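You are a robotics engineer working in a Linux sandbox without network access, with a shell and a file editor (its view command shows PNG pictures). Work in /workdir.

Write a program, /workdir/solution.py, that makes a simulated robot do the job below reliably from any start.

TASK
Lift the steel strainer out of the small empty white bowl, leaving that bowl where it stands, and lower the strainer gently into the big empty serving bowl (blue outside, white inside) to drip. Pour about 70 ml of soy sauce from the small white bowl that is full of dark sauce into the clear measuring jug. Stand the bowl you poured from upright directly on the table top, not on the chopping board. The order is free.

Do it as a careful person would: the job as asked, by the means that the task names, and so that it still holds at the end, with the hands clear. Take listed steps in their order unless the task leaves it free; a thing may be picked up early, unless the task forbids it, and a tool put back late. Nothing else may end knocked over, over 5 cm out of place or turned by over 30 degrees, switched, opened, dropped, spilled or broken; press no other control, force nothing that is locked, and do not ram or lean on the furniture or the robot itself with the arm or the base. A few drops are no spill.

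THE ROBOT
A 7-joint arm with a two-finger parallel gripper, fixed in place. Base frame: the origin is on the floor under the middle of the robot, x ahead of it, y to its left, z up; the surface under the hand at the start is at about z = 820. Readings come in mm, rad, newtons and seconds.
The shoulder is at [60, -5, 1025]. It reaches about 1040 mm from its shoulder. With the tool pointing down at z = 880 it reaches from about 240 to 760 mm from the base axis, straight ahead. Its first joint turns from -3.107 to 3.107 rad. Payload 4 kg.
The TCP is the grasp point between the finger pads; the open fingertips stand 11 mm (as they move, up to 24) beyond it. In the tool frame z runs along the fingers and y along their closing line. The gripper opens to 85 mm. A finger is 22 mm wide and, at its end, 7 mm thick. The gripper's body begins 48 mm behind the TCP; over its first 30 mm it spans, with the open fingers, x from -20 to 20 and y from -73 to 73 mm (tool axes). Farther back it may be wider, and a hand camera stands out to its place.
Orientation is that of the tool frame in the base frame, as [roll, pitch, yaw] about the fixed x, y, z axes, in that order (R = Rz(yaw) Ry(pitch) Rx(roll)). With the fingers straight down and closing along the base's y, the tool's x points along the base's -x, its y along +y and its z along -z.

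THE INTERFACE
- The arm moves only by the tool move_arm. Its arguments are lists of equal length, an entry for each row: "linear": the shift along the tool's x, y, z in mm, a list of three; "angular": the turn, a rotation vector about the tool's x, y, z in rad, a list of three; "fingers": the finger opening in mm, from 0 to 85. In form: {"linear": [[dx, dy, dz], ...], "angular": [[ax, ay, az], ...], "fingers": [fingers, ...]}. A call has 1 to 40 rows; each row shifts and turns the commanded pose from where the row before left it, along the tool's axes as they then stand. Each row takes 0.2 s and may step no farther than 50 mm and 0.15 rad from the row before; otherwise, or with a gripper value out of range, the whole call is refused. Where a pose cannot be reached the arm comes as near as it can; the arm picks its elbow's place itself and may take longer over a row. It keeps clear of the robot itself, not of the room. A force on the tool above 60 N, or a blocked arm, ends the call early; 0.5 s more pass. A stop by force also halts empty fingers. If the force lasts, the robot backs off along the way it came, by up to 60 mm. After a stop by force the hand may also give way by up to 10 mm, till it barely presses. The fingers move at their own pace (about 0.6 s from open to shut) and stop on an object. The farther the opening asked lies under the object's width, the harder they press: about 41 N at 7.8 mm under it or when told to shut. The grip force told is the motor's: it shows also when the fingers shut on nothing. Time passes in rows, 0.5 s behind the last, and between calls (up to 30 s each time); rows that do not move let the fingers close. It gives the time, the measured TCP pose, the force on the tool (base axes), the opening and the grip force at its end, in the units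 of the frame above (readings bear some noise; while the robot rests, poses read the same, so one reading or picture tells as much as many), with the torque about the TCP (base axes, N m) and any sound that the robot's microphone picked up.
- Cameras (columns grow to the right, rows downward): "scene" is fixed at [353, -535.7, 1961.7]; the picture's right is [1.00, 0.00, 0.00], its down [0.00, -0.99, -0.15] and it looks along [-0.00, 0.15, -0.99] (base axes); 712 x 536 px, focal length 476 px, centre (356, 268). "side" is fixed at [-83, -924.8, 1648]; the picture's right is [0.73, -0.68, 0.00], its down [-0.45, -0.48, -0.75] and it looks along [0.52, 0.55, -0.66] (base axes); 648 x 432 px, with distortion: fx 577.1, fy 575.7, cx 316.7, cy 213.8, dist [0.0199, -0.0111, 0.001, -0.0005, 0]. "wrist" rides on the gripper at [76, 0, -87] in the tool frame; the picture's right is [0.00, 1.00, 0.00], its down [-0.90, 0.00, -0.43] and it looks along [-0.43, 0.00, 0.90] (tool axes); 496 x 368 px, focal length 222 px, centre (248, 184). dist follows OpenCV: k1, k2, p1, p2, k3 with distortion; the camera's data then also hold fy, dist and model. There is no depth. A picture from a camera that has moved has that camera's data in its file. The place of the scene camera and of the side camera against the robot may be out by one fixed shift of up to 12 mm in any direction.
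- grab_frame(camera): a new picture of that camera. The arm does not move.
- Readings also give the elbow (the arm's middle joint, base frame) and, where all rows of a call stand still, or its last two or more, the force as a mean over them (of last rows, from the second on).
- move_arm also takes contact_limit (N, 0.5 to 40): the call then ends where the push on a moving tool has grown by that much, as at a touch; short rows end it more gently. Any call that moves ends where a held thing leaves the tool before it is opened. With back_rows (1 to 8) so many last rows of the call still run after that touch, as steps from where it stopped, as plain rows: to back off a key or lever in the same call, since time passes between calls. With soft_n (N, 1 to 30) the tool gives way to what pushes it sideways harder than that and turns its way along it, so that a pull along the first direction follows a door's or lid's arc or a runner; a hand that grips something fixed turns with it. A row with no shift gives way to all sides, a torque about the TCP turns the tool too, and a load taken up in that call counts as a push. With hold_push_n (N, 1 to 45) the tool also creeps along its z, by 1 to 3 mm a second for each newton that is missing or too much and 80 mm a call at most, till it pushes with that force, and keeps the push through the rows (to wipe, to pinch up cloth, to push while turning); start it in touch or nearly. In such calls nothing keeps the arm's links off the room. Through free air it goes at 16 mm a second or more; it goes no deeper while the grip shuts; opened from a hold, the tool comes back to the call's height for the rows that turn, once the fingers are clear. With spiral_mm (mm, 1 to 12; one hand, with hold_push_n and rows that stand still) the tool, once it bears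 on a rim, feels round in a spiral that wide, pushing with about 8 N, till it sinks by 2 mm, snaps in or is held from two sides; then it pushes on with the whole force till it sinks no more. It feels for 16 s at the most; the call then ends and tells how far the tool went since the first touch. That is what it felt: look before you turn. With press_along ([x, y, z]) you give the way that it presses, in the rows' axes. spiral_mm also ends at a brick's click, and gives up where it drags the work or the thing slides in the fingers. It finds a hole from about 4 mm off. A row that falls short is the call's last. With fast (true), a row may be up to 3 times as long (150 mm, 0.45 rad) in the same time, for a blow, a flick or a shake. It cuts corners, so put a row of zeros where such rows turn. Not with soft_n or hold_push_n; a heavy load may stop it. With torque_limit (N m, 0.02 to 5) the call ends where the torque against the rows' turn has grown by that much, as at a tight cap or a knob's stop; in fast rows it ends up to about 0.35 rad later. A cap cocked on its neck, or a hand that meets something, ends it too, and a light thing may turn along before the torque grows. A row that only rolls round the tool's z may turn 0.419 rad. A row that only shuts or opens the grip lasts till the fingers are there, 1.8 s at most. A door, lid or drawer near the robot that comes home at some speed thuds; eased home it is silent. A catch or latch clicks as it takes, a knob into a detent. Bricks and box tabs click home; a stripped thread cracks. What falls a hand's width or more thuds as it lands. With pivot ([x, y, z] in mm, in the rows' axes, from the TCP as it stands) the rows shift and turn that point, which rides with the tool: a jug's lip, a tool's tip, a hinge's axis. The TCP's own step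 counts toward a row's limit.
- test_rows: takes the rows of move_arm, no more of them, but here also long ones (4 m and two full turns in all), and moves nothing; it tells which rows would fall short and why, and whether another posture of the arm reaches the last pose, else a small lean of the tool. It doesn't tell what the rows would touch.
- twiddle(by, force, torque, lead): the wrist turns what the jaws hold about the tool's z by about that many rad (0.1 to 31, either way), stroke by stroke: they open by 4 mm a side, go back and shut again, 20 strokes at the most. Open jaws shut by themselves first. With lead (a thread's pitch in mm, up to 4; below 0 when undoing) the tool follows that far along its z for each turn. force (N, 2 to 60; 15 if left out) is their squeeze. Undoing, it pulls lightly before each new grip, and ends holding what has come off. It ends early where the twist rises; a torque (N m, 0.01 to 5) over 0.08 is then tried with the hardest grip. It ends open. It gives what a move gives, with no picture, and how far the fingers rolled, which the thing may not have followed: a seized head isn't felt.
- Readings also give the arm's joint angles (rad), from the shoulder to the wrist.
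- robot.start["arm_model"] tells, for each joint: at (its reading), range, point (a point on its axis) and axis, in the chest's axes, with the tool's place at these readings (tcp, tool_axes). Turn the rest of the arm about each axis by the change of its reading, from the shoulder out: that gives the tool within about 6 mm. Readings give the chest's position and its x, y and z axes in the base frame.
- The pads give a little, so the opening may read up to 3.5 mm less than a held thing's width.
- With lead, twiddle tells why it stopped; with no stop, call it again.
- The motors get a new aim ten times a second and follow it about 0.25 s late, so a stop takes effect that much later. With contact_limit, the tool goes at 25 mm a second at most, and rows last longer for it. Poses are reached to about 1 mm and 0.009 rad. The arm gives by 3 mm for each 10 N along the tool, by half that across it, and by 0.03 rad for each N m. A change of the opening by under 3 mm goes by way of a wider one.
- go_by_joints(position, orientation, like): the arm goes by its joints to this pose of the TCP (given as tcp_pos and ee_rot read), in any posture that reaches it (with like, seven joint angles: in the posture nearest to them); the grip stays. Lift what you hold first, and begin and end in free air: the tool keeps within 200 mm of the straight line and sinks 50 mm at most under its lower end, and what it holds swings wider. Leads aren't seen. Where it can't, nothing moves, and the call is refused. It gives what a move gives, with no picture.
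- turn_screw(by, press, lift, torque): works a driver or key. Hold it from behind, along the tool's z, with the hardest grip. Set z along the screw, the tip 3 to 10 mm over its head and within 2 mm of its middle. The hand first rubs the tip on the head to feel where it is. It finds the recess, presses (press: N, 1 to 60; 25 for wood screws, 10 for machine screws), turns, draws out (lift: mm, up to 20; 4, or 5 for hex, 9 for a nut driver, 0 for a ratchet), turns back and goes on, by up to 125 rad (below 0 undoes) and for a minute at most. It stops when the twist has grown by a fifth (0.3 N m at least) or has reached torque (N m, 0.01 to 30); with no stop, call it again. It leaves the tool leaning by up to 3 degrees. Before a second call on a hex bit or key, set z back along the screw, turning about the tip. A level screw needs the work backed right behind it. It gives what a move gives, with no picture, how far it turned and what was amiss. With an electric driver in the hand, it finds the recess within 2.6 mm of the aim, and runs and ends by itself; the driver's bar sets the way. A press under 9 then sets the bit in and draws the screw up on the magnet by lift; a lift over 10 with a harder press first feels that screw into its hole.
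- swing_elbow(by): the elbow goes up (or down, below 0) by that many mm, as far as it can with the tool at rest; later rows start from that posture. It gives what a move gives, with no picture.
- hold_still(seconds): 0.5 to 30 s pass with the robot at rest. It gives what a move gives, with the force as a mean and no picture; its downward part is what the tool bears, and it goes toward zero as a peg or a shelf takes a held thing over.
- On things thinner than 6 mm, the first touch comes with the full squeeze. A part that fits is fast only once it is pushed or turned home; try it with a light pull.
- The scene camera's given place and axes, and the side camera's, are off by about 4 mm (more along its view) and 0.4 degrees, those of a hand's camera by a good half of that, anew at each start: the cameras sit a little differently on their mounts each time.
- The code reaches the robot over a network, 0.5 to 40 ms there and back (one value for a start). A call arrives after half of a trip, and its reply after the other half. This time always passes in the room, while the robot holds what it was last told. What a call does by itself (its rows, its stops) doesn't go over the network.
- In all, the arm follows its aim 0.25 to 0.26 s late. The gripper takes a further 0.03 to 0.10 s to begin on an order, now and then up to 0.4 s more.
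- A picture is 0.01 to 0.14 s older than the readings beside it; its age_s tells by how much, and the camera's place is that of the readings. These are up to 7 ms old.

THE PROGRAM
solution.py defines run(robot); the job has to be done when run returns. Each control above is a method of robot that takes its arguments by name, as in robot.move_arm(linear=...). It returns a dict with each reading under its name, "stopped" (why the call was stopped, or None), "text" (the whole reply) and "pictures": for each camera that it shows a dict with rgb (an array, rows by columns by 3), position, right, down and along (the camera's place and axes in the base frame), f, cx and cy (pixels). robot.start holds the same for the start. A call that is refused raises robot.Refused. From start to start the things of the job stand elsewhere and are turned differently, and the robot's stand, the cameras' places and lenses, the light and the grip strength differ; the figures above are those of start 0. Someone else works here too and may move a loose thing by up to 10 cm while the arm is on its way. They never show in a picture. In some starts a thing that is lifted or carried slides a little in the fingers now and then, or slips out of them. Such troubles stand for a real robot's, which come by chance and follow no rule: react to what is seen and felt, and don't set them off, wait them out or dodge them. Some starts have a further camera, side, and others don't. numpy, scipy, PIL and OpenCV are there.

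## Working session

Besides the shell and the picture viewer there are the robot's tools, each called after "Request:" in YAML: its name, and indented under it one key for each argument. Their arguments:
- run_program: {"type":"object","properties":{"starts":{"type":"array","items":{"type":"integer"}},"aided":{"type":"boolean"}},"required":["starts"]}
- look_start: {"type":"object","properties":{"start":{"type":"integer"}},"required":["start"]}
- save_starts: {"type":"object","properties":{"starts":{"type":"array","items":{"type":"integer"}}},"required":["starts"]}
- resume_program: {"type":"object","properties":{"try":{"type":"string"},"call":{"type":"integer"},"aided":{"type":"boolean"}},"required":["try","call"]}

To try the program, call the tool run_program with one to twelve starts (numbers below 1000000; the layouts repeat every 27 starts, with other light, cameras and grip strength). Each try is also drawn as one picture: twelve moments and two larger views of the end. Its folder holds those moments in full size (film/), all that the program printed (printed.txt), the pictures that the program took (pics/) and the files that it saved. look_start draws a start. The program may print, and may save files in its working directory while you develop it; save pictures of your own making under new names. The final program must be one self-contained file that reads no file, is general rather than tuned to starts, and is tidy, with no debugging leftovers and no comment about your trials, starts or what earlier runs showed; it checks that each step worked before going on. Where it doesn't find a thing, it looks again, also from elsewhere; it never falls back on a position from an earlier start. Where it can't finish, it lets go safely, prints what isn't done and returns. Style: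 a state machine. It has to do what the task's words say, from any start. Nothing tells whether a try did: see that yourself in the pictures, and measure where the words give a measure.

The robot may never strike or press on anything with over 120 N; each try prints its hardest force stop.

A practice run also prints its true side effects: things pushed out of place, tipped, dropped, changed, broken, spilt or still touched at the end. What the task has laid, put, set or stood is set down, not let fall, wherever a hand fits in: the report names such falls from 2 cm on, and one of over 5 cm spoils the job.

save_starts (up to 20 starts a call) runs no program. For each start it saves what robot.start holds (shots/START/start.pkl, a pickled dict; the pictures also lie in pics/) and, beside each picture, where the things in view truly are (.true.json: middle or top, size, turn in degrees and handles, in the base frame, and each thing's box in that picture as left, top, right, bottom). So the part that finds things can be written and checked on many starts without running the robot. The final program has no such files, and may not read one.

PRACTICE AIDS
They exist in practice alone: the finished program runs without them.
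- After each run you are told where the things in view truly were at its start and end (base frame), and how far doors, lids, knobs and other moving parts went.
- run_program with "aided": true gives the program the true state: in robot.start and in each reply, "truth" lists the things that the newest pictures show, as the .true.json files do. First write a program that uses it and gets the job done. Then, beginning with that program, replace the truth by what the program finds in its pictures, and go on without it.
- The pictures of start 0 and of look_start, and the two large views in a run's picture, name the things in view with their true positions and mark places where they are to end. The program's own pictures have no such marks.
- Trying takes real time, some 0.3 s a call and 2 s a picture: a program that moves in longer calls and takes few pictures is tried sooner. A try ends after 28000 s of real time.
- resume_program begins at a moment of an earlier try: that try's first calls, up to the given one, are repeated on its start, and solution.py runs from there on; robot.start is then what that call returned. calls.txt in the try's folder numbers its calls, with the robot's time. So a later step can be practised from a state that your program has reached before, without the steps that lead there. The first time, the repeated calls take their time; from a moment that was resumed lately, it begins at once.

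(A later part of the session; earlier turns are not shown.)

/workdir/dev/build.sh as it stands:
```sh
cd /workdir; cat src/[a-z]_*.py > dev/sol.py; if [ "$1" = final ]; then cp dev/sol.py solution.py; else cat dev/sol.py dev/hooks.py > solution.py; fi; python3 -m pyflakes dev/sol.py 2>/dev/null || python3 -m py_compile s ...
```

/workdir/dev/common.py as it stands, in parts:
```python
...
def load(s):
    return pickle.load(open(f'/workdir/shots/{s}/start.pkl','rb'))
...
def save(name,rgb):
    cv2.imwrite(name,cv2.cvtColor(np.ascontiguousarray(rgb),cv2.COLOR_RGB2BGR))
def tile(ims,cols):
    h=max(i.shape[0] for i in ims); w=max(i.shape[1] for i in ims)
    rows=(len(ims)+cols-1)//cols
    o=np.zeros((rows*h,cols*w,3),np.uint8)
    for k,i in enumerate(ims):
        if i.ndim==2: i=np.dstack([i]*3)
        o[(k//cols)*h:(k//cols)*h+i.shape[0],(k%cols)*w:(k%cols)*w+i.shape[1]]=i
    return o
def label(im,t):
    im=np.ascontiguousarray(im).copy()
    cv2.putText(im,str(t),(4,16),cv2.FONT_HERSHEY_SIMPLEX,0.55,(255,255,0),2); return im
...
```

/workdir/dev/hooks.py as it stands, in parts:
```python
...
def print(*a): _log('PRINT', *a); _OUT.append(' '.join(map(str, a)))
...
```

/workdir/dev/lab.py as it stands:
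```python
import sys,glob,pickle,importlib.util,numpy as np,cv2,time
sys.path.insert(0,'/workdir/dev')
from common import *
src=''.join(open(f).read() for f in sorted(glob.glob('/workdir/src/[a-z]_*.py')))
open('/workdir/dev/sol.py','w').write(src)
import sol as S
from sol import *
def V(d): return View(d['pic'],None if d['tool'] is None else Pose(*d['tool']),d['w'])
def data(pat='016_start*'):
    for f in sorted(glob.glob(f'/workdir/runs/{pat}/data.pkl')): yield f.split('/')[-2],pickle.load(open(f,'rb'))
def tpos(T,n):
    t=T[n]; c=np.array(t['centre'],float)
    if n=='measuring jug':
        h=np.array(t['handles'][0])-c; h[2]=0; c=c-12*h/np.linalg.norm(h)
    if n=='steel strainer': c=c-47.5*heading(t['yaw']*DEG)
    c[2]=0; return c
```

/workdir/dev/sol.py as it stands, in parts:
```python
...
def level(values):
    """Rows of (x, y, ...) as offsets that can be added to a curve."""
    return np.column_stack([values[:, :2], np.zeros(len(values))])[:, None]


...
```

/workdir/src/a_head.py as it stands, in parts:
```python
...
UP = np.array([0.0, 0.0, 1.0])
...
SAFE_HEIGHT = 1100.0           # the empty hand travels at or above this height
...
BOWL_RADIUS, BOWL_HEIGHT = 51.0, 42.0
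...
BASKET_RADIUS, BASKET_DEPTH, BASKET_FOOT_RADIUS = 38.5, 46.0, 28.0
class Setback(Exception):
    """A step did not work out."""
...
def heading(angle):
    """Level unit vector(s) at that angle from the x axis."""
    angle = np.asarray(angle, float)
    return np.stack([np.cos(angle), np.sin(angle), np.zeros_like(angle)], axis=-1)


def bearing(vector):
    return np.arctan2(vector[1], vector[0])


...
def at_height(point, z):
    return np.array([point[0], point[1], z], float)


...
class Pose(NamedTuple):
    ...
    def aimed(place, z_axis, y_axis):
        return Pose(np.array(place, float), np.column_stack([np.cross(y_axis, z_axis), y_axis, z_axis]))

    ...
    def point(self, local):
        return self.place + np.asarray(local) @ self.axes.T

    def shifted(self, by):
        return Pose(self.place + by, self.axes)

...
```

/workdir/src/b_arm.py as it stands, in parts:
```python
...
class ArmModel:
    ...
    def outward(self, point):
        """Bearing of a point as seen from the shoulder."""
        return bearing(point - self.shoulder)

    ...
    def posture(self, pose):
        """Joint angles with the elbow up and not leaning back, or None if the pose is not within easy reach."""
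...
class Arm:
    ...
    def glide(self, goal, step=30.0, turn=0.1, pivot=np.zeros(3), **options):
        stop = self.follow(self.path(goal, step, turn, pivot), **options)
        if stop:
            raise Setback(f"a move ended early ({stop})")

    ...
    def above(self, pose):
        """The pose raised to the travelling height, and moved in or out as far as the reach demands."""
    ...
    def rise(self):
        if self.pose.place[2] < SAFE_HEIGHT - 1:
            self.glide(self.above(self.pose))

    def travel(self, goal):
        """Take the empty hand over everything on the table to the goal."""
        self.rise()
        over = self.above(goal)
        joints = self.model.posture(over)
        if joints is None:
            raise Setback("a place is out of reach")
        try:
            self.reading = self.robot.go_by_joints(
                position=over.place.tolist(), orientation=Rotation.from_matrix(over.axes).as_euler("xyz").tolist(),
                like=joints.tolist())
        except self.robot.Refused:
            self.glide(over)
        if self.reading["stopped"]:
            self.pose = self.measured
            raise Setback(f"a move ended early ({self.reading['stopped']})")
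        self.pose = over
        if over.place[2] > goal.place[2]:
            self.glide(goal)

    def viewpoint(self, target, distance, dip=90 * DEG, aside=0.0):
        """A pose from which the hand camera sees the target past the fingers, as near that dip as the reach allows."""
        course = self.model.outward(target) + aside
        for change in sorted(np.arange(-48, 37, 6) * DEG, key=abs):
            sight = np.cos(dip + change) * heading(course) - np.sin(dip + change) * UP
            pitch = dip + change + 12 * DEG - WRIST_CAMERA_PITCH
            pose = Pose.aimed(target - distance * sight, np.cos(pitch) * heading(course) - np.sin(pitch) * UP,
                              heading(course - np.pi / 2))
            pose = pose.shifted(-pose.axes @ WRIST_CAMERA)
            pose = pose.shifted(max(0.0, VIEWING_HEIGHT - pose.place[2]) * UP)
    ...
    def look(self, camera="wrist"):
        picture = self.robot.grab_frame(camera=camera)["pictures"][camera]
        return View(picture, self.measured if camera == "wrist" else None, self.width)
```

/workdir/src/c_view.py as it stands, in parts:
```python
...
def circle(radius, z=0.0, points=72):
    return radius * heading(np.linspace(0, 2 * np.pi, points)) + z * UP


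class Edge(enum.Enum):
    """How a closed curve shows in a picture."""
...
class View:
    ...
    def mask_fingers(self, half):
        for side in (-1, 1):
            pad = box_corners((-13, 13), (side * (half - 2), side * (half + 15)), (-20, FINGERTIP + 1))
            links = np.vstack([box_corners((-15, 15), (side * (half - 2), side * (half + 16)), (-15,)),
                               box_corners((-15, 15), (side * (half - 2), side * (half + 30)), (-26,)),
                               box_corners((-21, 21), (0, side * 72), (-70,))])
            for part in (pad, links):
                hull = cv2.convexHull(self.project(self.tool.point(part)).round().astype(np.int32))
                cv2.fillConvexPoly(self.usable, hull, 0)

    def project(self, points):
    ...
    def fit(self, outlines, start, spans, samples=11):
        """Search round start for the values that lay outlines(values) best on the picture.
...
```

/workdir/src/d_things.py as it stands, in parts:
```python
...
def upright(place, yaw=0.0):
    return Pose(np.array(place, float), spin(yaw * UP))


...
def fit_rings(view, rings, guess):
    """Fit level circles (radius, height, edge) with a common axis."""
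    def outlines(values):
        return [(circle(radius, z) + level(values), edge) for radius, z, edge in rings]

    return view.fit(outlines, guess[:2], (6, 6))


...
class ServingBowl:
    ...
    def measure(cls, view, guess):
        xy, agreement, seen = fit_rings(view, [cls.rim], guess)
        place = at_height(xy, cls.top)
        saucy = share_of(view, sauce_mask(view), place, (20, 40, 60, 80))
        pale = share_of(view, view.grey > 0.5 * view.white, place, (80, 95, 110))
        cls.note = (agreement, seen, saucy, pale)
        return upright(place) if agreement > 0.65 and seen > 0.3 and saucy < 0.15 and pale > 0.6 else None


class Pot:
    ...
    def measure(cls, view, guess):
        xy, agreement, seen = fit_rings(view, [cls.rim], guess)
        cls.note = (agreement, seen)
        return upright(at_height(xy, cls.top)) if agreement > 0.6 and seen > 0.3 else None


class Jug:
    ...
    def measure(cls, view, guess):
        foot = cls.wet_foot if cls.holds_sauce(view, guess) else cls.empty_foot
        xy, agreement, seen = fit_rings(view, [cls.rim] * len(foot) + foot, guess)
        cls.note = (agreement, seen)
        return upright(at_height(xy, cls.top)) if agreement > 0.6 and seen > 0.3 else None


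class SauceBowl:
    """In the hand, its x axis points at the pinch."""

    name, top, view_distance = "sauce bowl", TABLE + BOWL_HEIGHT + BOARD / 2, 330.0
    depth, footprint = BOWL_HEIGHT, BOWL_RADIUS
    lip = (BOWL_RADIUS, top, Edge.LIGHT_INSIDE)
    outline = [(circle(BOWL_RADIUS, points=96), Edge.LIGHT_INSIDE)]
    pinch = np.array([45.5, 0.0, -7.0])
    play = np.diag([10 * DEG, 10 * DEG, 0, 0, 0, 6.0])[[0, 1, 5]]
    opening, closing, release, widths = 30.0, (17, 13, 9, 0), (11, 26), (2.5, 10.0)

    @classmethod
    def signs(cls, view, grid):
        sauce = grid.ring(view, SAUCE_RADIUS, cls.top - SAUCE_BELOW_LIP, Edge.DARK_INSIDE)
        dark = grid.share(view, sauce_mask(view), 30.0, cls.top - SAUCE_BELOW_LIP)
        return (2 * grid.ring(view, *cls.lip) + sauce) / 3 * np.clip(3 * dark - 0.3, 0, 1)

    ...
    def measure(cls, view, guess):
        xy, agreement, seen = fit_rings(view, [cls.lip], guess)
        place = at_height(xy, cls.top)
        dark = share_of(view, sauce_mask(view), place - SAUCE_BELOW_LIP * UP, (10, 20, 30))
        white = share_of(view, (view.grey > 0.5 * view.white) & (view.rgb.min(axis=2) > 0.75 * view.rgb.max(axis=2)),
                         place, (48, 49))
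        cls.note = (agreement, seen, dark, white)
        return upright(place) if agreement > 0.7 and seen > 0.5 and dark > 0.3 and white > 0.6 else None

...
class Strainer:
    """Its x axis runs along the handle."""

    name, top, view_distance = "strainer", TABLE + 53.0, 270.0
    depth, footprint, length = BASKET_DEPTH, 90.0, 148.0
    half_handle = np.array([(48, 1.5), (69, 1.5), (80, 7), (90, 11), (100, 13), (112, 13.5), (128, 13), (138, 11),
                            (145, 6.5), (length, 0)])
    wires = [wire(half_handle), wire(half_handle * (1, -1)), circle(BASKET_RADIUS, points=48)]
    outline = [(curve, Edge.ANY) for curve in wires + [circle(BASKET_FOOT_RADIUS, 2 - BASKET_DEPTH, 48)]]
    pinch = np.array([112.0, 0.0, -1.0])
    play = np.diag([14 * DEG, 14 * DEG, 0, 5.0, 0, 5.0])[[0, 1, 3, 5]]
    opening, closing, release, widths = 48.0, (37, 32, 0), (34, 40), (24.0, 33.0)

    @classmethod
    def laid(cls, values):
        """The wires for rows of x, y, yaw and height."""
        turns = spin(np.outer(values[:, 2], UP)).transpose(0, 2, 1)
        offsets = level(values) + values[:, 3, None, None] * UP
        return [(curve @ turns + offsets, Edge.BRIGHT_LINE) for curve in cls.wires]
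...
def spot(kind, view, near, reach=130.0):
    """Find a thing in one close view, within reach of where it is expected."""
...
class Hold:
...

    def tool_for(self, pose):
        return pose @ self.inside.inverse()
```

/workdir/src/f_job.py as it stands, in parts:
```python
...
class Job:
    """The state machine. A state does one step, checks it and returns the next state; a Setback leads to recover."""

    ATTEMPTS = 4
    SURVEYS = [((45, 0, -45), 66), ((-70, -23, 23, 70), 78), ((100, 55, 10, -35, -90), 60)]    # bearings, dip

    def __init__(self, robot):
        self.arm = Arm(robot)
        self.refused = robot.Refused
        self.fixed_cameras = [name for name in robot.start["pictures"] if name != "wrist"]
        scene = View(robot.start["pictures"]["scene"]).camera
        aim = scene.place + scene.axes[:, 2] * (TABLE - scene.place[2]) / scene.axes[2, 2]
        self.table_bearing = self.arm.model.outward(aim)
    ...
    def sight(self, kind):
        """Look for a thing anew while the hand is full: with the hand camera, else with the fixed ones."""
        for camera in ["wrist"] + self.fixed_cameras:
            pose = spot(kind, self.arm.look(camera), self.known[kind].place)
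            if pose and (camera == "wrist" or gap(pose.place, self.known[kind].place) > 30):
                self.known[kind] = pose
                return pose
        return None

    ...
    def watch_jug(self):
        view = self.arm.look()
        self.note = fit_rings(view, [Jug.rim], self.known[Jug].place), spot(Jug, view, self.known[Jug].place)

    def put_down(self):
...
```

View /workdir/runs/017_start124/film.png

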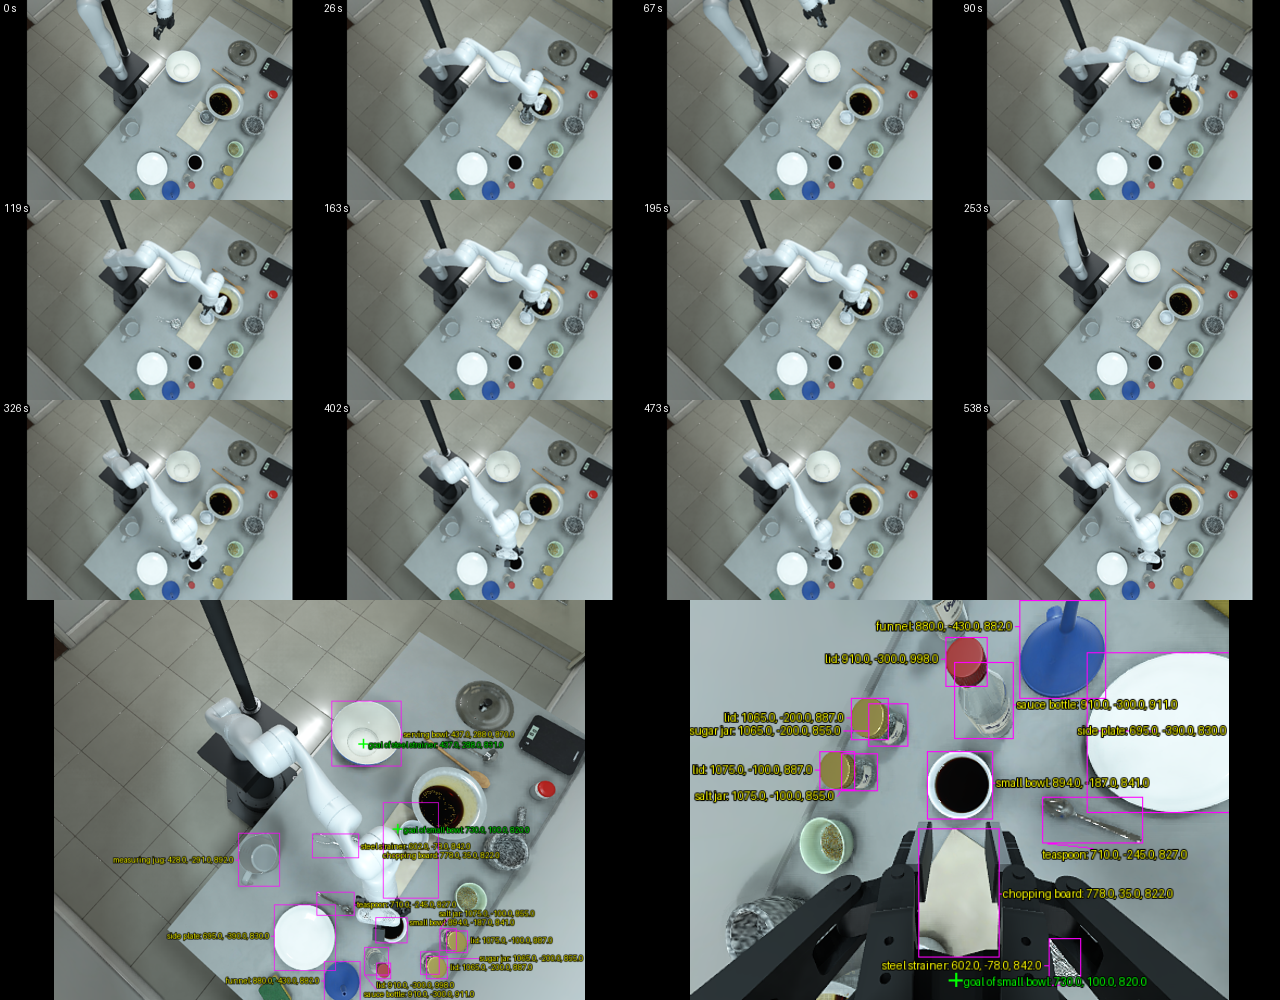

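```bash
cd /workdir && cat > dev/v1.py <<'E'
from lab import *
W=pickle.load(open('/workdir/runs/017_start124/views.pkl','rb'))
ims=[]
d=W[24]; v=V(d); im=cv2.resize(d['pic']['rgb'],None,fx=1.5,fy=1.5,interpolation=cv2.INTER_CUBIC); ims.append(im)
print(d['truth']['steel strainer'])
d=W[94]; v=V(d); im=d['pic']['rgb'].copy()
t=d['truth']['small bowl']; print(t)
for z,c in ((862,(255,0,0)),(866,(0,255,0))):
    p=v.project(circle(51,z)+at_height(t['centre'],0))
    cv2.polylines(im,[(p*16).astype(np.int32)],True,c,1,cv2.LINE_AA,4)
im[v.usable==0]//=2
ims.append(cv2.resize(im,None,fx=1.5,fy=1.5,interpolation=cv2.INTER_CUBIC))
save('/tmp/a.png',tile(ims,2))
for z in range(852,874,2):
    def outl(values): return [(circle(51,z)+level(values),Edge.LIGHT_INSIDE)]
    print(z,v.fit(outl,t['centre'][:2],(8,8)))
print(v.camera.place, v.tool.place)
E
cd dev && python3 v1.py
```

```text
{'name': 'steel strainer', 'centre': [602.0, -78.0, 842.0], 'size': [203.0, 81.0, 46.0], 'yaw': -160.0, 'tilt': 180, 'foot_top_z': [819.0, 865.0]}
{'name': 'small bowl', 'centre': [894.0, -187.0, 841.0], 'size': [102.0, 102.0, 42.0], 'yaw': -162.0, 'tilt': 0, 'foot_top_z': [820.0, 862.0]}
852 (array([ 896.8, -186.6]), np.float32(0.37256902), np.float32(0.8333333))
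854 (array([ 896.2, -186.2]), np.float32(0.93379116), np.float32(0.8325738))
856 (array([ 895.2, -186.4]), np.float32(0.9947186), np.float32(0.8321126))
858 (array([ 894.2, -186.6]), np.float32(0.98886305), np.float32(0.8263889))
860 (array([ 893.2, -186.4]), np.float32(0.7371422), np.float32(0.8194444))
862 (array([ 892.6, -186.2]), np.float32(0.46198592), np.float32(0.8194444))
864 (array([ 893.2, -187. ]), np.float32(0.35555044), np.float32(0.8142361))
866 (array([ 893. , -187.4]), np.float32(0.33392915), np.float32(0.80685765))
868 (array([ 892.2, -187.4]), np.float32(0.30484644), np.float32(0.8173286))
870 (array([ 892. , -187.8]), np.float32(0.27181423), np.float32(0.81119794))
872 (array([ 892. , -188.6]), np.float32(0.2199484), np.float32(0.8055556))
[ 820.3 -240.8 1012.1] [ 828.2 -197.   906.2]
```

View /tmp/a.png

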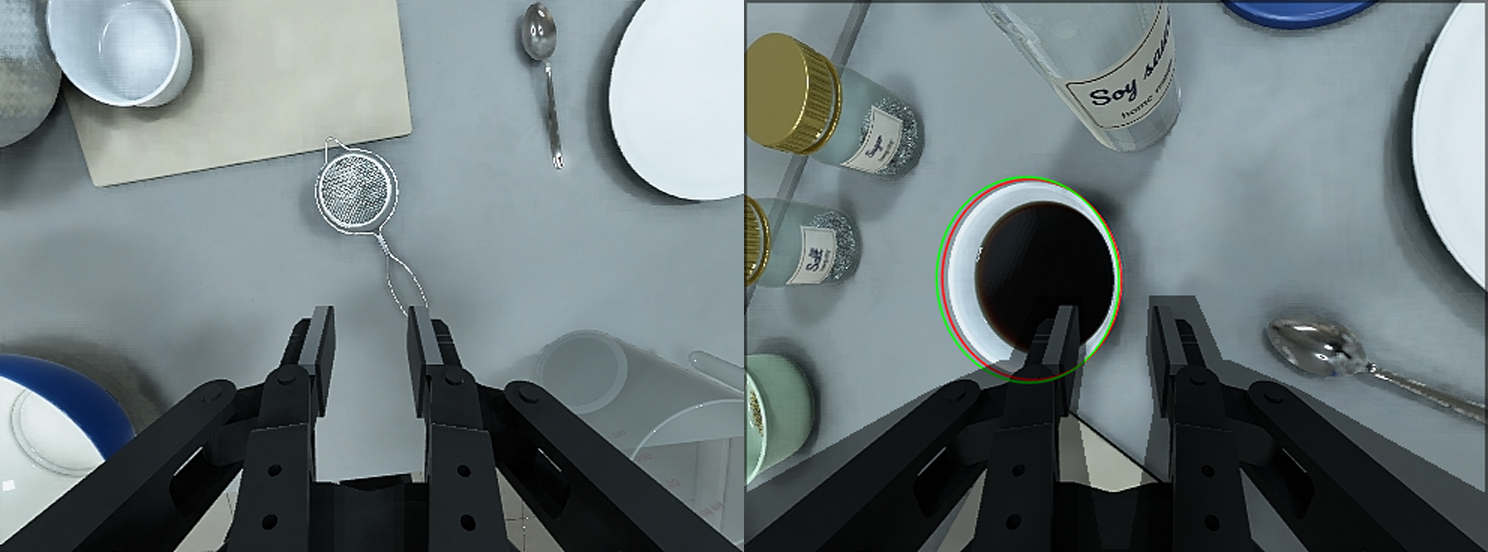

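```bash
cd /workdir && grep -v "^  pic\|^  move\|^  go_b\|^  hold" runs/017_start120/log.txt | sed 's/np.float64//g; s/np.float32//g' | cut -c1-230 | awk '/STATE lift_strainer/{f=1} f' | grep -v "^ *\[" | head -110
```

```text
STATE lift_strainer 42.0
   track [2.19, 2.19, -0.0] [-2.81, -0.0, 1.72] tilt 3.0 0.83 TRUE tilt 0 err [-3.  2.  0.]
   track [2.19, 1.75, 0.01] [-2.5, -0.0, 1.72] tilt 0.4 0.82 TRUE tilt 3 err [-3.  2. -0.]
   track [1.75, 1.75, 0.0] [-2.97, -0.0, 1.56] tilt 0.6 0.83 TRUE tilt 3 err [-2.  2.  0.]
   track [2.62, 1.75, 0.02] [-2.66, -0.0, 1.56] tilt 0.7 0.85 TRUE tilt 3 err [-3.  2.  1.]
   track [2.62, 1.75, 0.02] [-2.66, -0.0, 1.88] tilt 0.1 0.82 TRUE tilt 3 err [-3.  2. -1.]
STATE carry_strainer 52.7
   track [2.19, 1.31, 0.02] [-2.34, -0.0, 0.0] tilt 0.6 0.85 TRUE tilt 3 err [-2.  2.  1.]
   track [2.62, 1.31, 0.02] [-2.66, -0.0, -0.31] tilt 0.4 0.88 TRUE tilt 3 err [-3.  3.  2.]
   measure serving bowl [394.84, -135.64] -> ([393.49, -134.44], (0.0)) [0.84, 0.73, 0.01, 0.88]
STATE lower_strainer 60.2
   track [2.19, 1.31, 0.02] [-2.81, -0.0, -0.94] tilt 11.8 0.86 TRUE tilt 14 err [-2.  3.  4.]
   track [1.75, 2.19, -0.0] [-3.13, -0.0, 1.25] tilt 11.0 0.84 TRUE tilt 14 err [-3.  2.  2.]
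STATE check_strainer 76.2
   measure serving bowl [394.49, -136.44] -> ([393.74, -135.24], (0.0)) [0.98, 0.92, 0.0, 1.0]
   notes [1.0] 
STATE choose 78.3
STATE find_bowl 79.4
   measure measuring jug [55.64, -497.49] -> ([55.04, -496.89], (0.0)) [0.9, 1.0]
   measure sauce bowl [302.14, -424.99] -> ([301.99, -424.69], (0.0)) [1.0, 1.0, 0.94, 1.0]
STATE grip_bowl 111.7
   measure sauce bowl [301.49, -425.19] -> ([301.79, -424.59], (0.0)) [1.0, 1.0, 0.94, 1.0]
   measure sauce bowl [301.79, -424.59] -> None [0.66, 0.86, 1.0, 0.97]
   note grip_bowl ((7.945253534377557), (59.99999999999998), array([0., 1., 0.]))
PRINT grip_bowl: the sauce bowl is no longer where it was
STATE recover 133.9
STATE choose 139.6
STATE find_bowl 140.3
   measure measuring jug [54.54, -497.39] -> ([54.99, -497.24], (0.0)) [0.9, 1.0]
   measure sauce bowl [301.29, -425.09] -> ([301.74, -424.64], (0.0)) [1.0, 1.0, 0.94, 1.0]
STATE grip_bowl 166.5
   measure sauce bowl [302.74, -425.14] -> ([301.69, -424.54], (0.0)) [1.0, 1.0, 0.94, 1.0]
   measure sauce bowl [301.69, -424.54] -> ([301.09, -423.19], (0.0)) [0.83, 0.85, 1.0, 1.0]
   hold [-0.66, 0.66, 2.19] 0.99
   note grip_bowl ((23.565166626950624), (45.0), array([ 0., -1.,  0.]))
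STATE lift_bowl 201.8
   track [0.62, -0.62, -0.0] [0.0, 0.0, 0.5] tilt 1.0 0.99 TRUE tilt 1 err [ 0.  0. -1.]
   track [0.83, -0.42, -0.0] [0.0, 0.0, 0.25] tilt 0.2 0.99 TRUE tilt 0 err [0. 0. 0.]
   track [0.62, -0.21, -0.0] [0.0, 0.0, 0.0] tilt 0.4 0.98 TRUE tilt 0 err [ 0. -1.  0.]
STATE carry_to_jug 209.5
   track [0.83, -0.42, -0.0] [0.0, 0.0, 0.25] tilt 0.4 0.99 TRUE tilt 0 err [1. 0. 0.]
   track [0.21, -0.42, 0.0] [0.0, 0.0, 1.0] tilt 0.5 0.93 TRUE tilt 0 err [ 1. -0. -0.]
   weigh (60,) 192.1 tilt 14.0 load None
   measure measuring jug [55.99, -496.24] -> ([55.09, -496.54], (0.0)) [0.71, 1.0]
   track [0.21, -0.21, -0.0] [0.0, 0.0, 1.5] tilt 0.2 0.94 TRUE tilt 1 err [ 1. -1. -1.]
STATE pour 281.6
   track [-0.0, -0.0, -0.0] [0.0, 0.0, 1.25] tilt 10.0 0.97 TRUE tilt 11 err [ 1. -1. -0.]
   measure measuring jug [77.09, -578.04] -> None [0.28, 1.0]
   measure measuring jug [54.59, -495.54] -> None [0.37, 1.0]
   measure measuring jug [80.09, -600.54] -> None [0.24, 1.0]
   note watch_jug ((array([  55.09, -496.24]), (0.40841404), (1.0)), None)
   track [-0.0, -0.0, -0.0] [0.0, 0.0, 1.75] tilt 20.0 0.91 TRUE tilt 21 err [ 1. -0. -0.]
   weigh (8,) 171.4 tilt 20.0 load 192.1463559849531
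   measure measuring jug [56.09, -498.54] -> None [0.23, 1.0]
   measure measuring jug [-3.91, -506.04] -> None [0.34, 0.84]
   measure measuring jug [18.59, -489.54] -> None [0.36, 0.93]
   note watch_jug ((array([  55.69, -498.04]), (0.43026158), (1.0)), None)
   track [-0.42, -0.21, -0.0] [0.0, 0.0, 2.5] tilt 25.5 0.85 TRUE tilt 27 err [ 0. -0. -2.]
   weigh (30,) 141.6 tilt 26.0 load 192.1463559849531
   measure measuring jug [56.09, -497.04] -> None [0.43, 1.0]
   measure measuring jug [6.59, -489.54] -> None [0.42, 0.86]
   measure measuring jug [90.59, -593.04] -> None [0.3, 0.78]
   note watch_jug ((array([  55.54, -497.59]), (0.41948754), (1.0)), None)
   track [0.21, -0.42, -0.0] [0.0, 0.0, 1.0] tilt 30.0 0.87 TRUE tilt 31 err [ 1. -1. -1.]
   weigh (60,) 120.9 tilt 30.0 load 192.1463559849531
   track [0.21, -0.62, -0.0] [0.0, 0.0, 1.5] tilt 0.1 0.85 TRUE tilt 1 err [ 0. -0. -0.]
STATE put_down 412.9
   track [0.21, -0.42, -0.0] [0.0, 0.0, 0.88] tilt 0.1 0.91 TRUE tilt 1 err [ 0. -0. -1.]
   track [-1.25, -0.21, 0.0] [0.0, 0.0, 4.38] tilt 1.6 0.95 TRUE tilt 1 err [-0. -3. -2.]
   track [-1.25, -0.21, 0.0] [0.0, 0.0, 4.62] tilt 0.2 0.97 TRUE tilt 2 err [-2. -2. -3.]
   track [-0.83, -0.83, -0.0] [0.0, 0.0, 4.62] tilt 0.6 0.97 TRUE tilt 2 err [-2.  1. -2.]
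   track [-0.63, -0.62, -0.0] [-0.0, 0.0, 3.88] tilt 0.3 0.99 TRUE tilt 2 err [-2.  0. -3.]
   track [-0.21, -0.83, -0.01] [-0.0, 0.0, 3.5] tilt 0.7 0.97 TRUE tilt 2 err [-1. -0. -2.]
   track [-1.04, -0.83, -0.0] [0.0, 0.0, 5.38] tilt 0.7 0.97 TRUE tilt 1 err [-3.  1. -3.]
STATE check_bowl 449.6
   measure sauce bowl [139.81, -319.07] -> ([139.51, -318.77], (0.0)) [1.0, 1.0, 1.0, 1.0]
   notes [1.0] [0.0]
STATE check_jug 455.3
   measure measuring jug [54.59, -497.04] -> ([55.04, -497.49], (0.0)) [0.89, 1.0]
STATE choose 457.8
STATE finish 457.8
STATE report 457.8
PRINT Done; about 71 ml poured.
```

```bash
cd /workdir && cat > dev/v2.py <<'E'
from lab import *
W=pickle.load(open('/workdir/runs/017_start120/views.pkl','rb'))
idx=[i for i,d in enumerate(W) if d['state'] in('carry_to_jug','pour','put_down')]
print([(i,W[i]['state']) for i in idx])
sel=[idx[k] for k in (2,3,5,9,11,15)]
save('/tmp/a.png',tile([label(W[i]['pic']['rgb'],i) for i in sel],3))
E
cd dev && python3 v2.py
```

```text
[(38, 'carry_to_jug'), (39, 'carry_to_jug'), (40, 'carry_to_jug'), (41, 'carry_to_jug'), (42, 'pour'), (43, 'pour'), (44, 'pour'), (45, 'pour'), (46, 'pour'), (47, 'pour'), (48, 'pour'), (49, 'pour'), (50, 'put_down'), (51, 'put_down'), (52, 'put_down'), (53, 'put_down'), (54, 'put_down'), (55, 'put_down'), (56, 'put_down'), (57, 'put_down')]
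```

View /tmp/a.png

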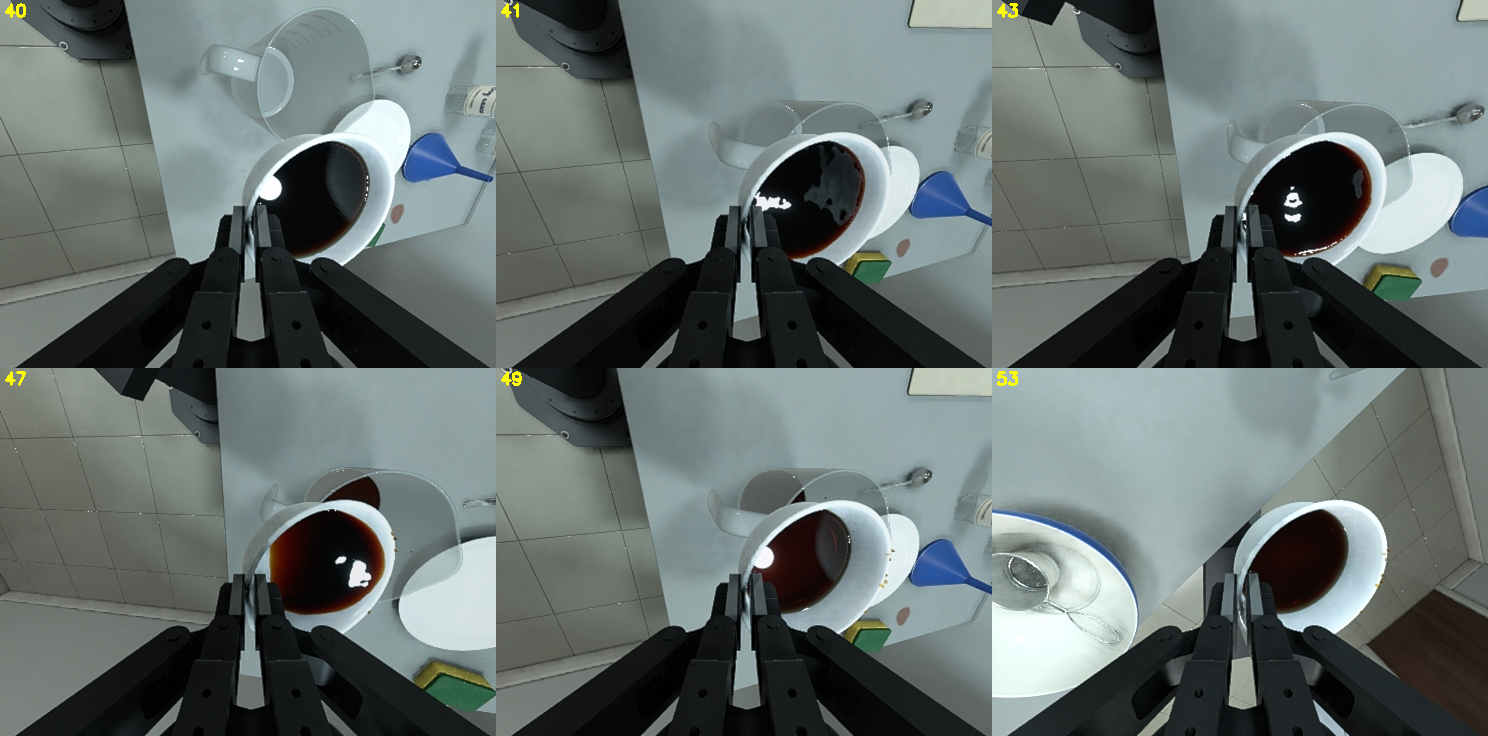

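```bash
cd /workdir && ls runs | wc -l; ls runs | sed 's/_start/ /' | awk '{a[$1]=a[$1]" "$2} END{for(k in a) print k":"a[k]}' | sort; grep -l "left the tool" -r runs --include=*.txt | sort; for f in $(grep -l "left the tool" -r runs --include=*.txt | sort); do echo $f; grep -h -B2 -A1 "left the tool" $f | cut -c1-220 | head -5; done
```

```text
59
003: 8
004: 24
005: 24
006: 24
007: 12 19 24
008: 24 7
009: 1 2 24 3 5 6 7 9
010: 24 7
011: 24 34 51 61 7 78
012: 10 11 13 14 15 16 24 34 51 61 7 78
013: 0 14 16 24 7
014: 19
015: 12 19
016: 108 109 110 111 112 113 114 115 116 117 118 119
017: 120 124
runs/006_start24/printed.txt
runs/008_start7/printed.txt
runs/017_start124/log.txt
runs/017_start124/printed.txt
runs/006_start24/printed.txt
{'name': 'small bowl', 'centre': [346.0, -452.0, 841.0], 'size': [102.0, 102.0, 42.0], 'yaw': 17.0, 'tilt': 0, 'foot_top_z': [820.0, 862.0]}
mv 15.8 [ 319.8 -408.8  880.8] err [ 0.2  0.  -0.3] [0.004 0.003 0.003] F [0.8, 0.8, -2.3] [0.1, 0.08, -0.01] w 5.3 39.9 None [] [-1.016, 0.447, -0.009, 1.923, 0.002, 0.497, -1.566]
mv 18.1 [ 319.9 -408.9  931.2] err [  0.3  -0.1 -92.9] [0.001 0.001 0.005] F [-0.2, 0.4, 0.1] [0.0, 0.02, 0.0] w 0.0 25.6 stopped in row 9: the held thing left the tool; the commanded pose is now the measured one [] [-1.
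t: 18.1
--
runs/008_start7/printed.txt
mv 24.6 [576.    2.6 929.9] err [ 0.9  0.5 -0.8] [-0.003 -0.003 -0.004] F [-0.5, 0.6, 0.5] [-0.02, 0.06, 0.0] w 29.3 41.2 None [] [-0.01, 0.45, 0.003, 1.7, -0.04, 0.764, 0.159]
    (45, 46) ([643.0, 11.0, 896.0], -173.0, 0, [873.0, 919.0])
mv 31.0 [ 575.8   -2.5 1014.6] err [ 0.1  0.4 -0.1] [-0.002 -0.    -0.002] F [0.3, -0.8, 0.5] [0.03, -0.03, -0.01] w 0.0 33.8 stopped in row 27: the held thing left the tool; the commanded pose is now the measured one []
t: 31.0
--
runs/017_start124/log.txt
  pic 14 wrist
   track [-0.0, 2.19, 0.02] [-2.34, 0.0, 2.03] tilt 0.1 0.87 TRUE tilt 2 err [-4.  0. -0.]
  move 54.0 [660.6, 50.6, 1077.7] F [0.4, 0.2, -0.8] w 0.0 stopped in row 14: the held thing left the tool; the commanded pose is now the measured one  [0.08, 0.58, -0.0, 0.98, -0.01, 1.39, 0.04]
PRINT lift_strainer: a move ended early (stopped in row 14: the held thing left the tool; the commanded pose is now the measured one)
STATE recover 54.0
runs/017_start124/printed.txt
lift_strainer: a move ended early (stopped in row 14: the held thing left the tool; the commanded pose is now the measured one) | find_strainer: a move ended early (out of reach) | find_strainer: a move ended early (out 
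```

```bash
cd /workdir && python3 - <<'E'
import re
def sub(f,a,b,n=1):
    s=open(f).read(); assert s.count(a)>=1,(f,a); open(f,'w').write(s.replace(a,b) if n==0 else s.replace(a,b,n))
sub('src/d_things.py','''    """Fit level circles (radius, height, edge) with a common axis."""
    def outlines(values):
        return [(circle(radius, z) + level(values), edge) for radius, z, edge in rings]

    return view.fit(outlines, guess[:2], (6, 6))
''','''    """Fit level circles (radius, height, edge) with a common axis. The camera may sit a little nearer or farther."""
    ray = at_height(guess, rings[0][1]) - view.camera.place

    def outlines(values):
        offsets = level(values) + values[:, 2, None, None] * ray / np.linalg.norm(ray)
        return [(circle(radius, z) + offsets, edge) for radius, z, edge in rings]

    return view.fit(outlines, (guess[0], guess[1], 0), (6, 6, 7), 9)
''')
sub('src/c_view.py','''            for part in (pad, links):
                hull = cv2.convexHull(self.project(self.tool.point(part)).round().astype(np.int32))
                cv2.fillConvexPoly(self.usable, hull, 0)
''','''            self.hide(self.tool.point(pad))
            self.hide(self.tool.point(links))

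    def hide(self, points):
        """Leave out what the hull of these points covers."""
        cv2.fillConvexPoly(self.usable, cv2.convexHull(self.project(points).round().astype(np.int32)), 0)
        self.fields.clear()
''')
sub('src/d_things.py','''    def tool_for(self, pose):''','''    def hide_in(self, view):
        pose = view.tool @ self.inside.shifted(self.offset)
        view.hide(pose.point(self.kind.body))
        return view

    def tool_for(self, pose):''')
sub('src/d_things.py','''    pinch = np.array([45.5, 0.0, -7.0])
''','''    body = np.vstack([circle(BOWL_RADIUS + 3), circle(0.75 * BOWL_RADIUS, -BOWL_HEIGHT)])
    pinch = np.array([45.5, 0.0, -7.0])
''')
sub('src/d_things.py','''    pinch = np.array([112.0, 0.0, -1.0])
''','''    body = np.vstack([circle(BASKET_RADIUS + 3), circle(BASKET_FOOT_RADIUS + 3, -BASKET_DEPTH)])
    pinch = np.array([112.0, 0.0, -1.0])
''')
sub('src/b_arm.py','''        self.rise()
        over = self.above(goal)
        joints = self.model.posture(over)
        if joints is None:
            raise Setback("a place is out of reach")
        try:
            self.reading = self.robot.go_by_joints(
                position=over.place.tolist(), orientation=Rotation.from_matrix(over.axes).as_euler("xyz").tolist(),
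                like=joints.tolist())
        except self.robot.Refused:
            self.glide(over)
        if self.reading["stopped"]:
            self.pose = self.measured
            raise Setback(f"a move ended early ({self.reading['stopped']})")
        self.pose = over
        if over.place[2] > goal.place[2]:
            self.glide(goal)
''','''        self.rise()
        over = self.above(goal)
        if not self.swing(over):
            course = bearing(sum(heading(self.model.outward(pose.place)) for pose in (self.pose, over)))
            halfway = Pose.aimed(at_height(self.model.shoulder + 480 * heading(course), SAFE_HEIGHT + 50), -UP,
                                 heading(course - np.pi / 2))
            if not (self.swing(halfway) and self.swing(over)):
                raise Setback("the arm finds no way to a place")
        if over.place[2] > goal.place[2]:
            self.glide(goal)

    def swing(self, goal):
        """Go to the goal by the joints. Returns whether there was a way."""
        joints = self.model.posture(goal)
        if joints is None:
            return False
        try:
            self.reading = self.robot.go_by_joints(
                position=goal.place.tolist(), orientation=Rotation.from_matrix(goal.axes).as_euler("xyz").tolist(),
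                like=joints.tolist())
        except self.robot.Refused:
            return False
        self.pose = self.measured if self.reading["stopped"] else goal
        if self.reading["stopped"]:
            raise Setback(f"a move ended early ({self.reading['stopped']})")
        return True
''')
sub('src/f_job.py','((100, 55, 10, -35, -90), 60)]','((-60, -20, 20, 60), 56)]')
sub('src/f_job.py','''        view = self.arm.look()
        self.note = fit_rings(view, [Jug.rim], self.known[Jug].place), spot(Jug, view, self.known[Jug].place)
''','''        view = self.hold.hide_in(self.arm.look())
        self.note = fit_rings(view, [Jug.rim], self.known[Jug].place)
''')
sub('src/f_job.py','''            pose = spot(kind, self.arm.look(camera), self.known[kind].place)
''','''            view = self.arm.look(camera)
            pose = spot(kind, self.hold.hide_in(view) if camera == "wrist" else view, self.known[kind].place)
''')
E
grep -rh "REFUSED" runs/01[67]*/log.txt | sort | uniq -c; cat > dev/ev4.py <<'E'
from lab import *
for run in ('017_start120','017_start124'):
    W=pickle.load(open(f'/workdir/runs/{run}/views.pkl','rb'))
    for i,d in enumerate(W):
        if d['state']=='grip_bowl' and d['inside'] is None:
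            t=d['truth']['small bowl']; p=SauceBowl.measure(V(d),np.array(t['centre'])+[2,-2,0]); print(run,i,p and np.round(p.place[:2]-t['centre'][:2],1),np.round(SauceBowl.note,2))
        if d['state'] in('pour','carry_to_jug') and d['inside'] is not None:
            v=V(d); v.hide((v.tool@Pose(*d['inside']).shifted(d['offset'])).point(SauceBowl.body))
            c=tpos(d['truth'],'measuring jug')
            r=[fit_rings(v,[Jug.rim],c+o) for o in [np.zeros(3)]+[k*heading(a) for k in (20,35,60) for a in np.arange(6)*1.047]]
            print(run,i,np.round(r[0][0]-c,1),round(r[0][1],2),round(r[0][2],2),'false',round(max(x[1] for x in r[1:]),2))
E
cd dev && python3 ev4.py; python3 ev2.py | tail -15
```

```text
      3   REFUSED go_by_joints it found no way there; nothing moved
017_start120 26 [-0.2 -1.6] [1.   1.   0.94 1.  ]
017_start120 27 [-3.1 -3.3] [1.   0.86 1.   1.  ]
017_start120 32 [-0.2 -1.6] [1.   1.   0.94 1.  ]
017_start120 33 [-0.6  1. ] [0.99 0.85 1.   1.  ]
017_start120 34 [-1.2  2.3] [0.99 0.63 1.   1.  ]
017_start120 38 [ 4.1 -3.2 -3.3] 0.89 0.42 false 0.6
017_start120 39 [ 0.6 -3.6 -3.5] 0.78 0.78 false 0.55
017_start120 40 [ 0.4 -3.4 -3.1] 0.77 0.78 false 0.56
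017_start120 41 [ 0.8 -1.9 -1.3] 0.85 0.36 false 0.68
017_start120 42 [ -1.1  -4.1 -10.1] 0.71 0.49 false 0.67
017_start120 43 [-0.9 -3.6 -7.9] 0.69 0.47 false 0.63
017_start120 44 [ 0.  -2.8 -5. ] 0.7 0.56 false 0.37
017_start120 45 [ 1.5 -3.9 -0.9] 0.7 0.57 false 0.4
017_start120 46 [ 2.1 -3.4  1.3] 0.67 0.59 false 0.39
017_start120 47 [ 1.3 -3.4 -0.4] 0.67 0.58 false 0.39
017_start120 48 [ 2.2 -3.   2.8] 0.7 0.6 false 0.37
017_start120 49 [ 3.6 -1.3  8.1] 0.85 0.37 false 0.76
017_start124 93 [-1.9  0.6] [1. 1. 1. 1.]
017_start124 94 [-2.9 -2. ] [1.   0.83 1.   0.86]
017_start124 99 [-1.9  0.1] [1. 1. 1. 1.]
017_start124 100 [-3.1 -2.2] [1.   0.83 1.   0.83]
017_start124 105 [-1.8  0.2] [1. 1. 1. 1.]
017_start124 106 [-3.1 -2.2] [0.99 0.83 1.   0.83]
017_start124 111 [-1.8  0.4] [1. 1. 1. 1.]
017_start124 112 [-3.1 -2.2] [0.99 0.83 1.   0.83]
== small bowl
016_start108 bowl [-0.21  1.82]  [1. 1. 1. 1.] 0.11s
016_start109 bowl [1.17 3.87]  [1.   1.   0.79 1.  ] 0.13s
016_start111 bowl [ 2.2  -1.47]  [1. 1. 1. 1.] 0.17s
016_start114 bowl [-2.36 -0.91]  [0.99 1.   1.   1.  ] 0.14s
016_start116 bowl [ 1.45 -1.06]  [0.99 1.   0.86 1.  ] 0.12s
016_start117 bowl [-0.24  1.93]  [0.99 1.   0.79 1.  ] 0.13s
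016_start118 bowl [-0.3  0.7]  [1.  1.  0.9 1. ] 0.15s
016_start119 bowl [-0.82 -0.69]  [1.   1.   0.84 1.  ] 0.14s
  false 0.64 False 108 sv1 [ 141. -119.] [0.64 0.43 0.38 0.12]
  false 0.63 False 118 jug [  52. -326.] [0.63 0.6  0.98 0.  ]
  false 0.62 False 116 jug [ 91. -78.] [0.62 0.58 0.27 0.35]
  false 0.6 False 111 jug [ 124. -209.] [0.6  0.36 0.61 0.24]
  false 0.58 False 111 serving [105. -78.] [0.58 0.52 0.23 0.6 ]
== steel strainerTraceback (most recent call last):
  File "/workdir/dev/ev2.py", line 13, in <module>
    print(run,vn,None if f is None else (f.place-c)[:2],'' if f is None or k is not Strainer else round(wrap(f.yaw-T[n]['yaw']*DEG)/DEG,1),np.array(k.note),f'{time.time()-t0:.2f}s')
                                                                                                             ^^^^^
AttributeError: 'Pose' object has no attribute 'yaw'
```

```bash
cd /workdir && python3 - <<'E'
def sub(f,a,b,n=1):
    s=open(f).read(); assert s.count(a)>=1,(f,a); open(f,'w').write(s.replace(a,b) if n==0 else s.replace(a,b,n))
sub('src/d_things.py','''    ray = at_height(guess, rings[0][1]) - view.camera.place

    def outlines(values):
        offsets = level(values) + values[:, 2, None, None] * ray / np.linalg.norm(ray)
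        return [(circle(radius, z) + offsets, edge) for radius, z, edge in rings]

    return view.fit(outlines, (guess[0], guess[1], 0), (6, 6, 7), 9)
''','''    def outlines(values):
        return [(circle(radius, z) + values[:, None], edge) for radius, z, edge in rings]

    return view.fit(outlines, at_height(guess, 0.0), (8, 8, 7), 9)
''')
sub('src/d_things.py','''        place = at_height(xy, cls.top)
        dark =''','''        place = xy + cls.top * UP
        dark =''')
sub('src/d_things.py','''        return upright(place) if agreement > 0.7 and seen > 0.5''','''        return upright(at_height(xy, cls.top)) if agreement > 0.7 and seen > 0.5''')
E
sed -i 's/f\.yaw/bearing(f.axes[:,0])/' dev/ev2.py; cd dev && python3 ev4.py | grep -v "\] 0\.[0-9]* 0\.[0-9]* false"; python3 ev2.py | grep -v "^016" ; cd .. && sh dev/build.sh
```

```text
017_start120 26 [-0.2 -1.8] [1.   1.   0.94 1.  ]
017_start120 27 [-0.8 -1.2] [1.   0.86 1.   1.  ]
017_start120 32 [-0.2 -1.5] [1.   1.   0.94 1.  ]
017_start120 33 [ 1.  -1.2] [0.99 0.86 1.   1.  ]
017_start120 34 [ 0.8 -1. ] [0.99 0.63 1.   0.98]
017_start124 93 [-0.5  0.2] [1. 1. 1. 1.]
017_start124 94 [0.8 0.5] [1.   0.83 1.   1.  ]
017_start124 99 [-0.5 -0.2] [1. 1. 1. 1.]
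017_start124 100 [0.8 0.2] [1.   0.83 1.   1.  ]
017_start124 105 [-0.2 -0.2] [1. 1. 1. 1.]
017_start124 106 [1.  0.5] [0.99 0.83 1.   1.  ]
017_start124 111 [-0.2  0.2] [1. 1. 1. 1.]
017_start124 112 [0.8 0.5] [0.99 0.83 1.   1.  ]
== serving bowl
  false 0.64 False 108 bowl [ 243. -704.] [0.64 0.31 0.   0.97]
  false 0.6 False 114 jug [ 407. -103.] [0.6  0.39 0.   0.68]
  false 0.52 False 119 bowl [ 234. -692.] [0.52 0.56 0.   0.72]
  false 0.5 False 116 bowl [ 302. -692.] [0.5 0.6 0.  0.8]
  false 0.5 False 118 bowl [ 305. -764.] [0.5  0.6  0.01 0.74]
== measuring jug
  false 0.61 True 119 strainer [ 635. -342.] [0.61 1.  ]
  false 0.59 False 111 bowl [ 588. -451.] [0.59 0.62]
  false 0.57 False 108 strainer [ 696. -412.] [0.57 1.  ]
  false 0.57 False 117 strainer [ 660. -376.] [0.57 1.  ]
  false 0.57 False 118 strainer [ 704. -414.] [0.57 1.  ]
== small bowl
  false 0.64 False 108 sv1 [ 141. -119.] [0.64 0.43 0.38 0.14]
  false 0.64 False 116 jug [ 91. -78.] [0.64 0.58 0.26 0.38]
  false 0.63 False 117 jug [ 104. -167.] [0.63 0.5  0.59 0.22]
  false 0.62 False 118 jug [  52. -326.] [0.62 0.6  0.98 0.  ]
  false 0.61 False 111 jug [ 124. -209.] [0.61 0.36 0.59 0.24]
== steel strainer
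  false 0.43 False 108 jug [ 208. -445.] [  0.43   0.8    0.03 882.5 ]
  false 0.43 False 116 jug [ 352. -219.] [  0.43   0.8    0.   880.25]
  false 0.38 False 109 jug [ 254. -440.] [  0.38   1.     0.06 873.5 ]
  false 0.37 False 119 jug [ 207. -346.] [  0.37   1.     0.03 878.25]
  false 0.35 False 118 jug [  84. -476.] [  0.35   1.     0.   877.  ]
```

```bash
cd /workdir && sed -i 's/return upright(at_height(xy, cls.top)) if agreement > 0.6 and seen > 0.3 else None\r//' src/d_things.py && python3 - <<'E'
s=open('src/d_things.py').read()
a='''        xy, agreement, seen = fit_rings(view, [cls.rim] * len(foot) + foot, guess)
        cls.note = (agreement, seen)
        return upright(at_height(xy, cls.top)) if agreement > 0.6 and'''
assert a in s
s=s.replace(a,a.replace('0.6 and','0.66 and')).replace('agreement > 0.65 and seen > 0.3 and saucy','agreement > 0.7 and seen > 0.3 and saucy')
open('src/d_things.py','w').write(s)
E
sh dev/build.sh
```

```text
(no output)
```

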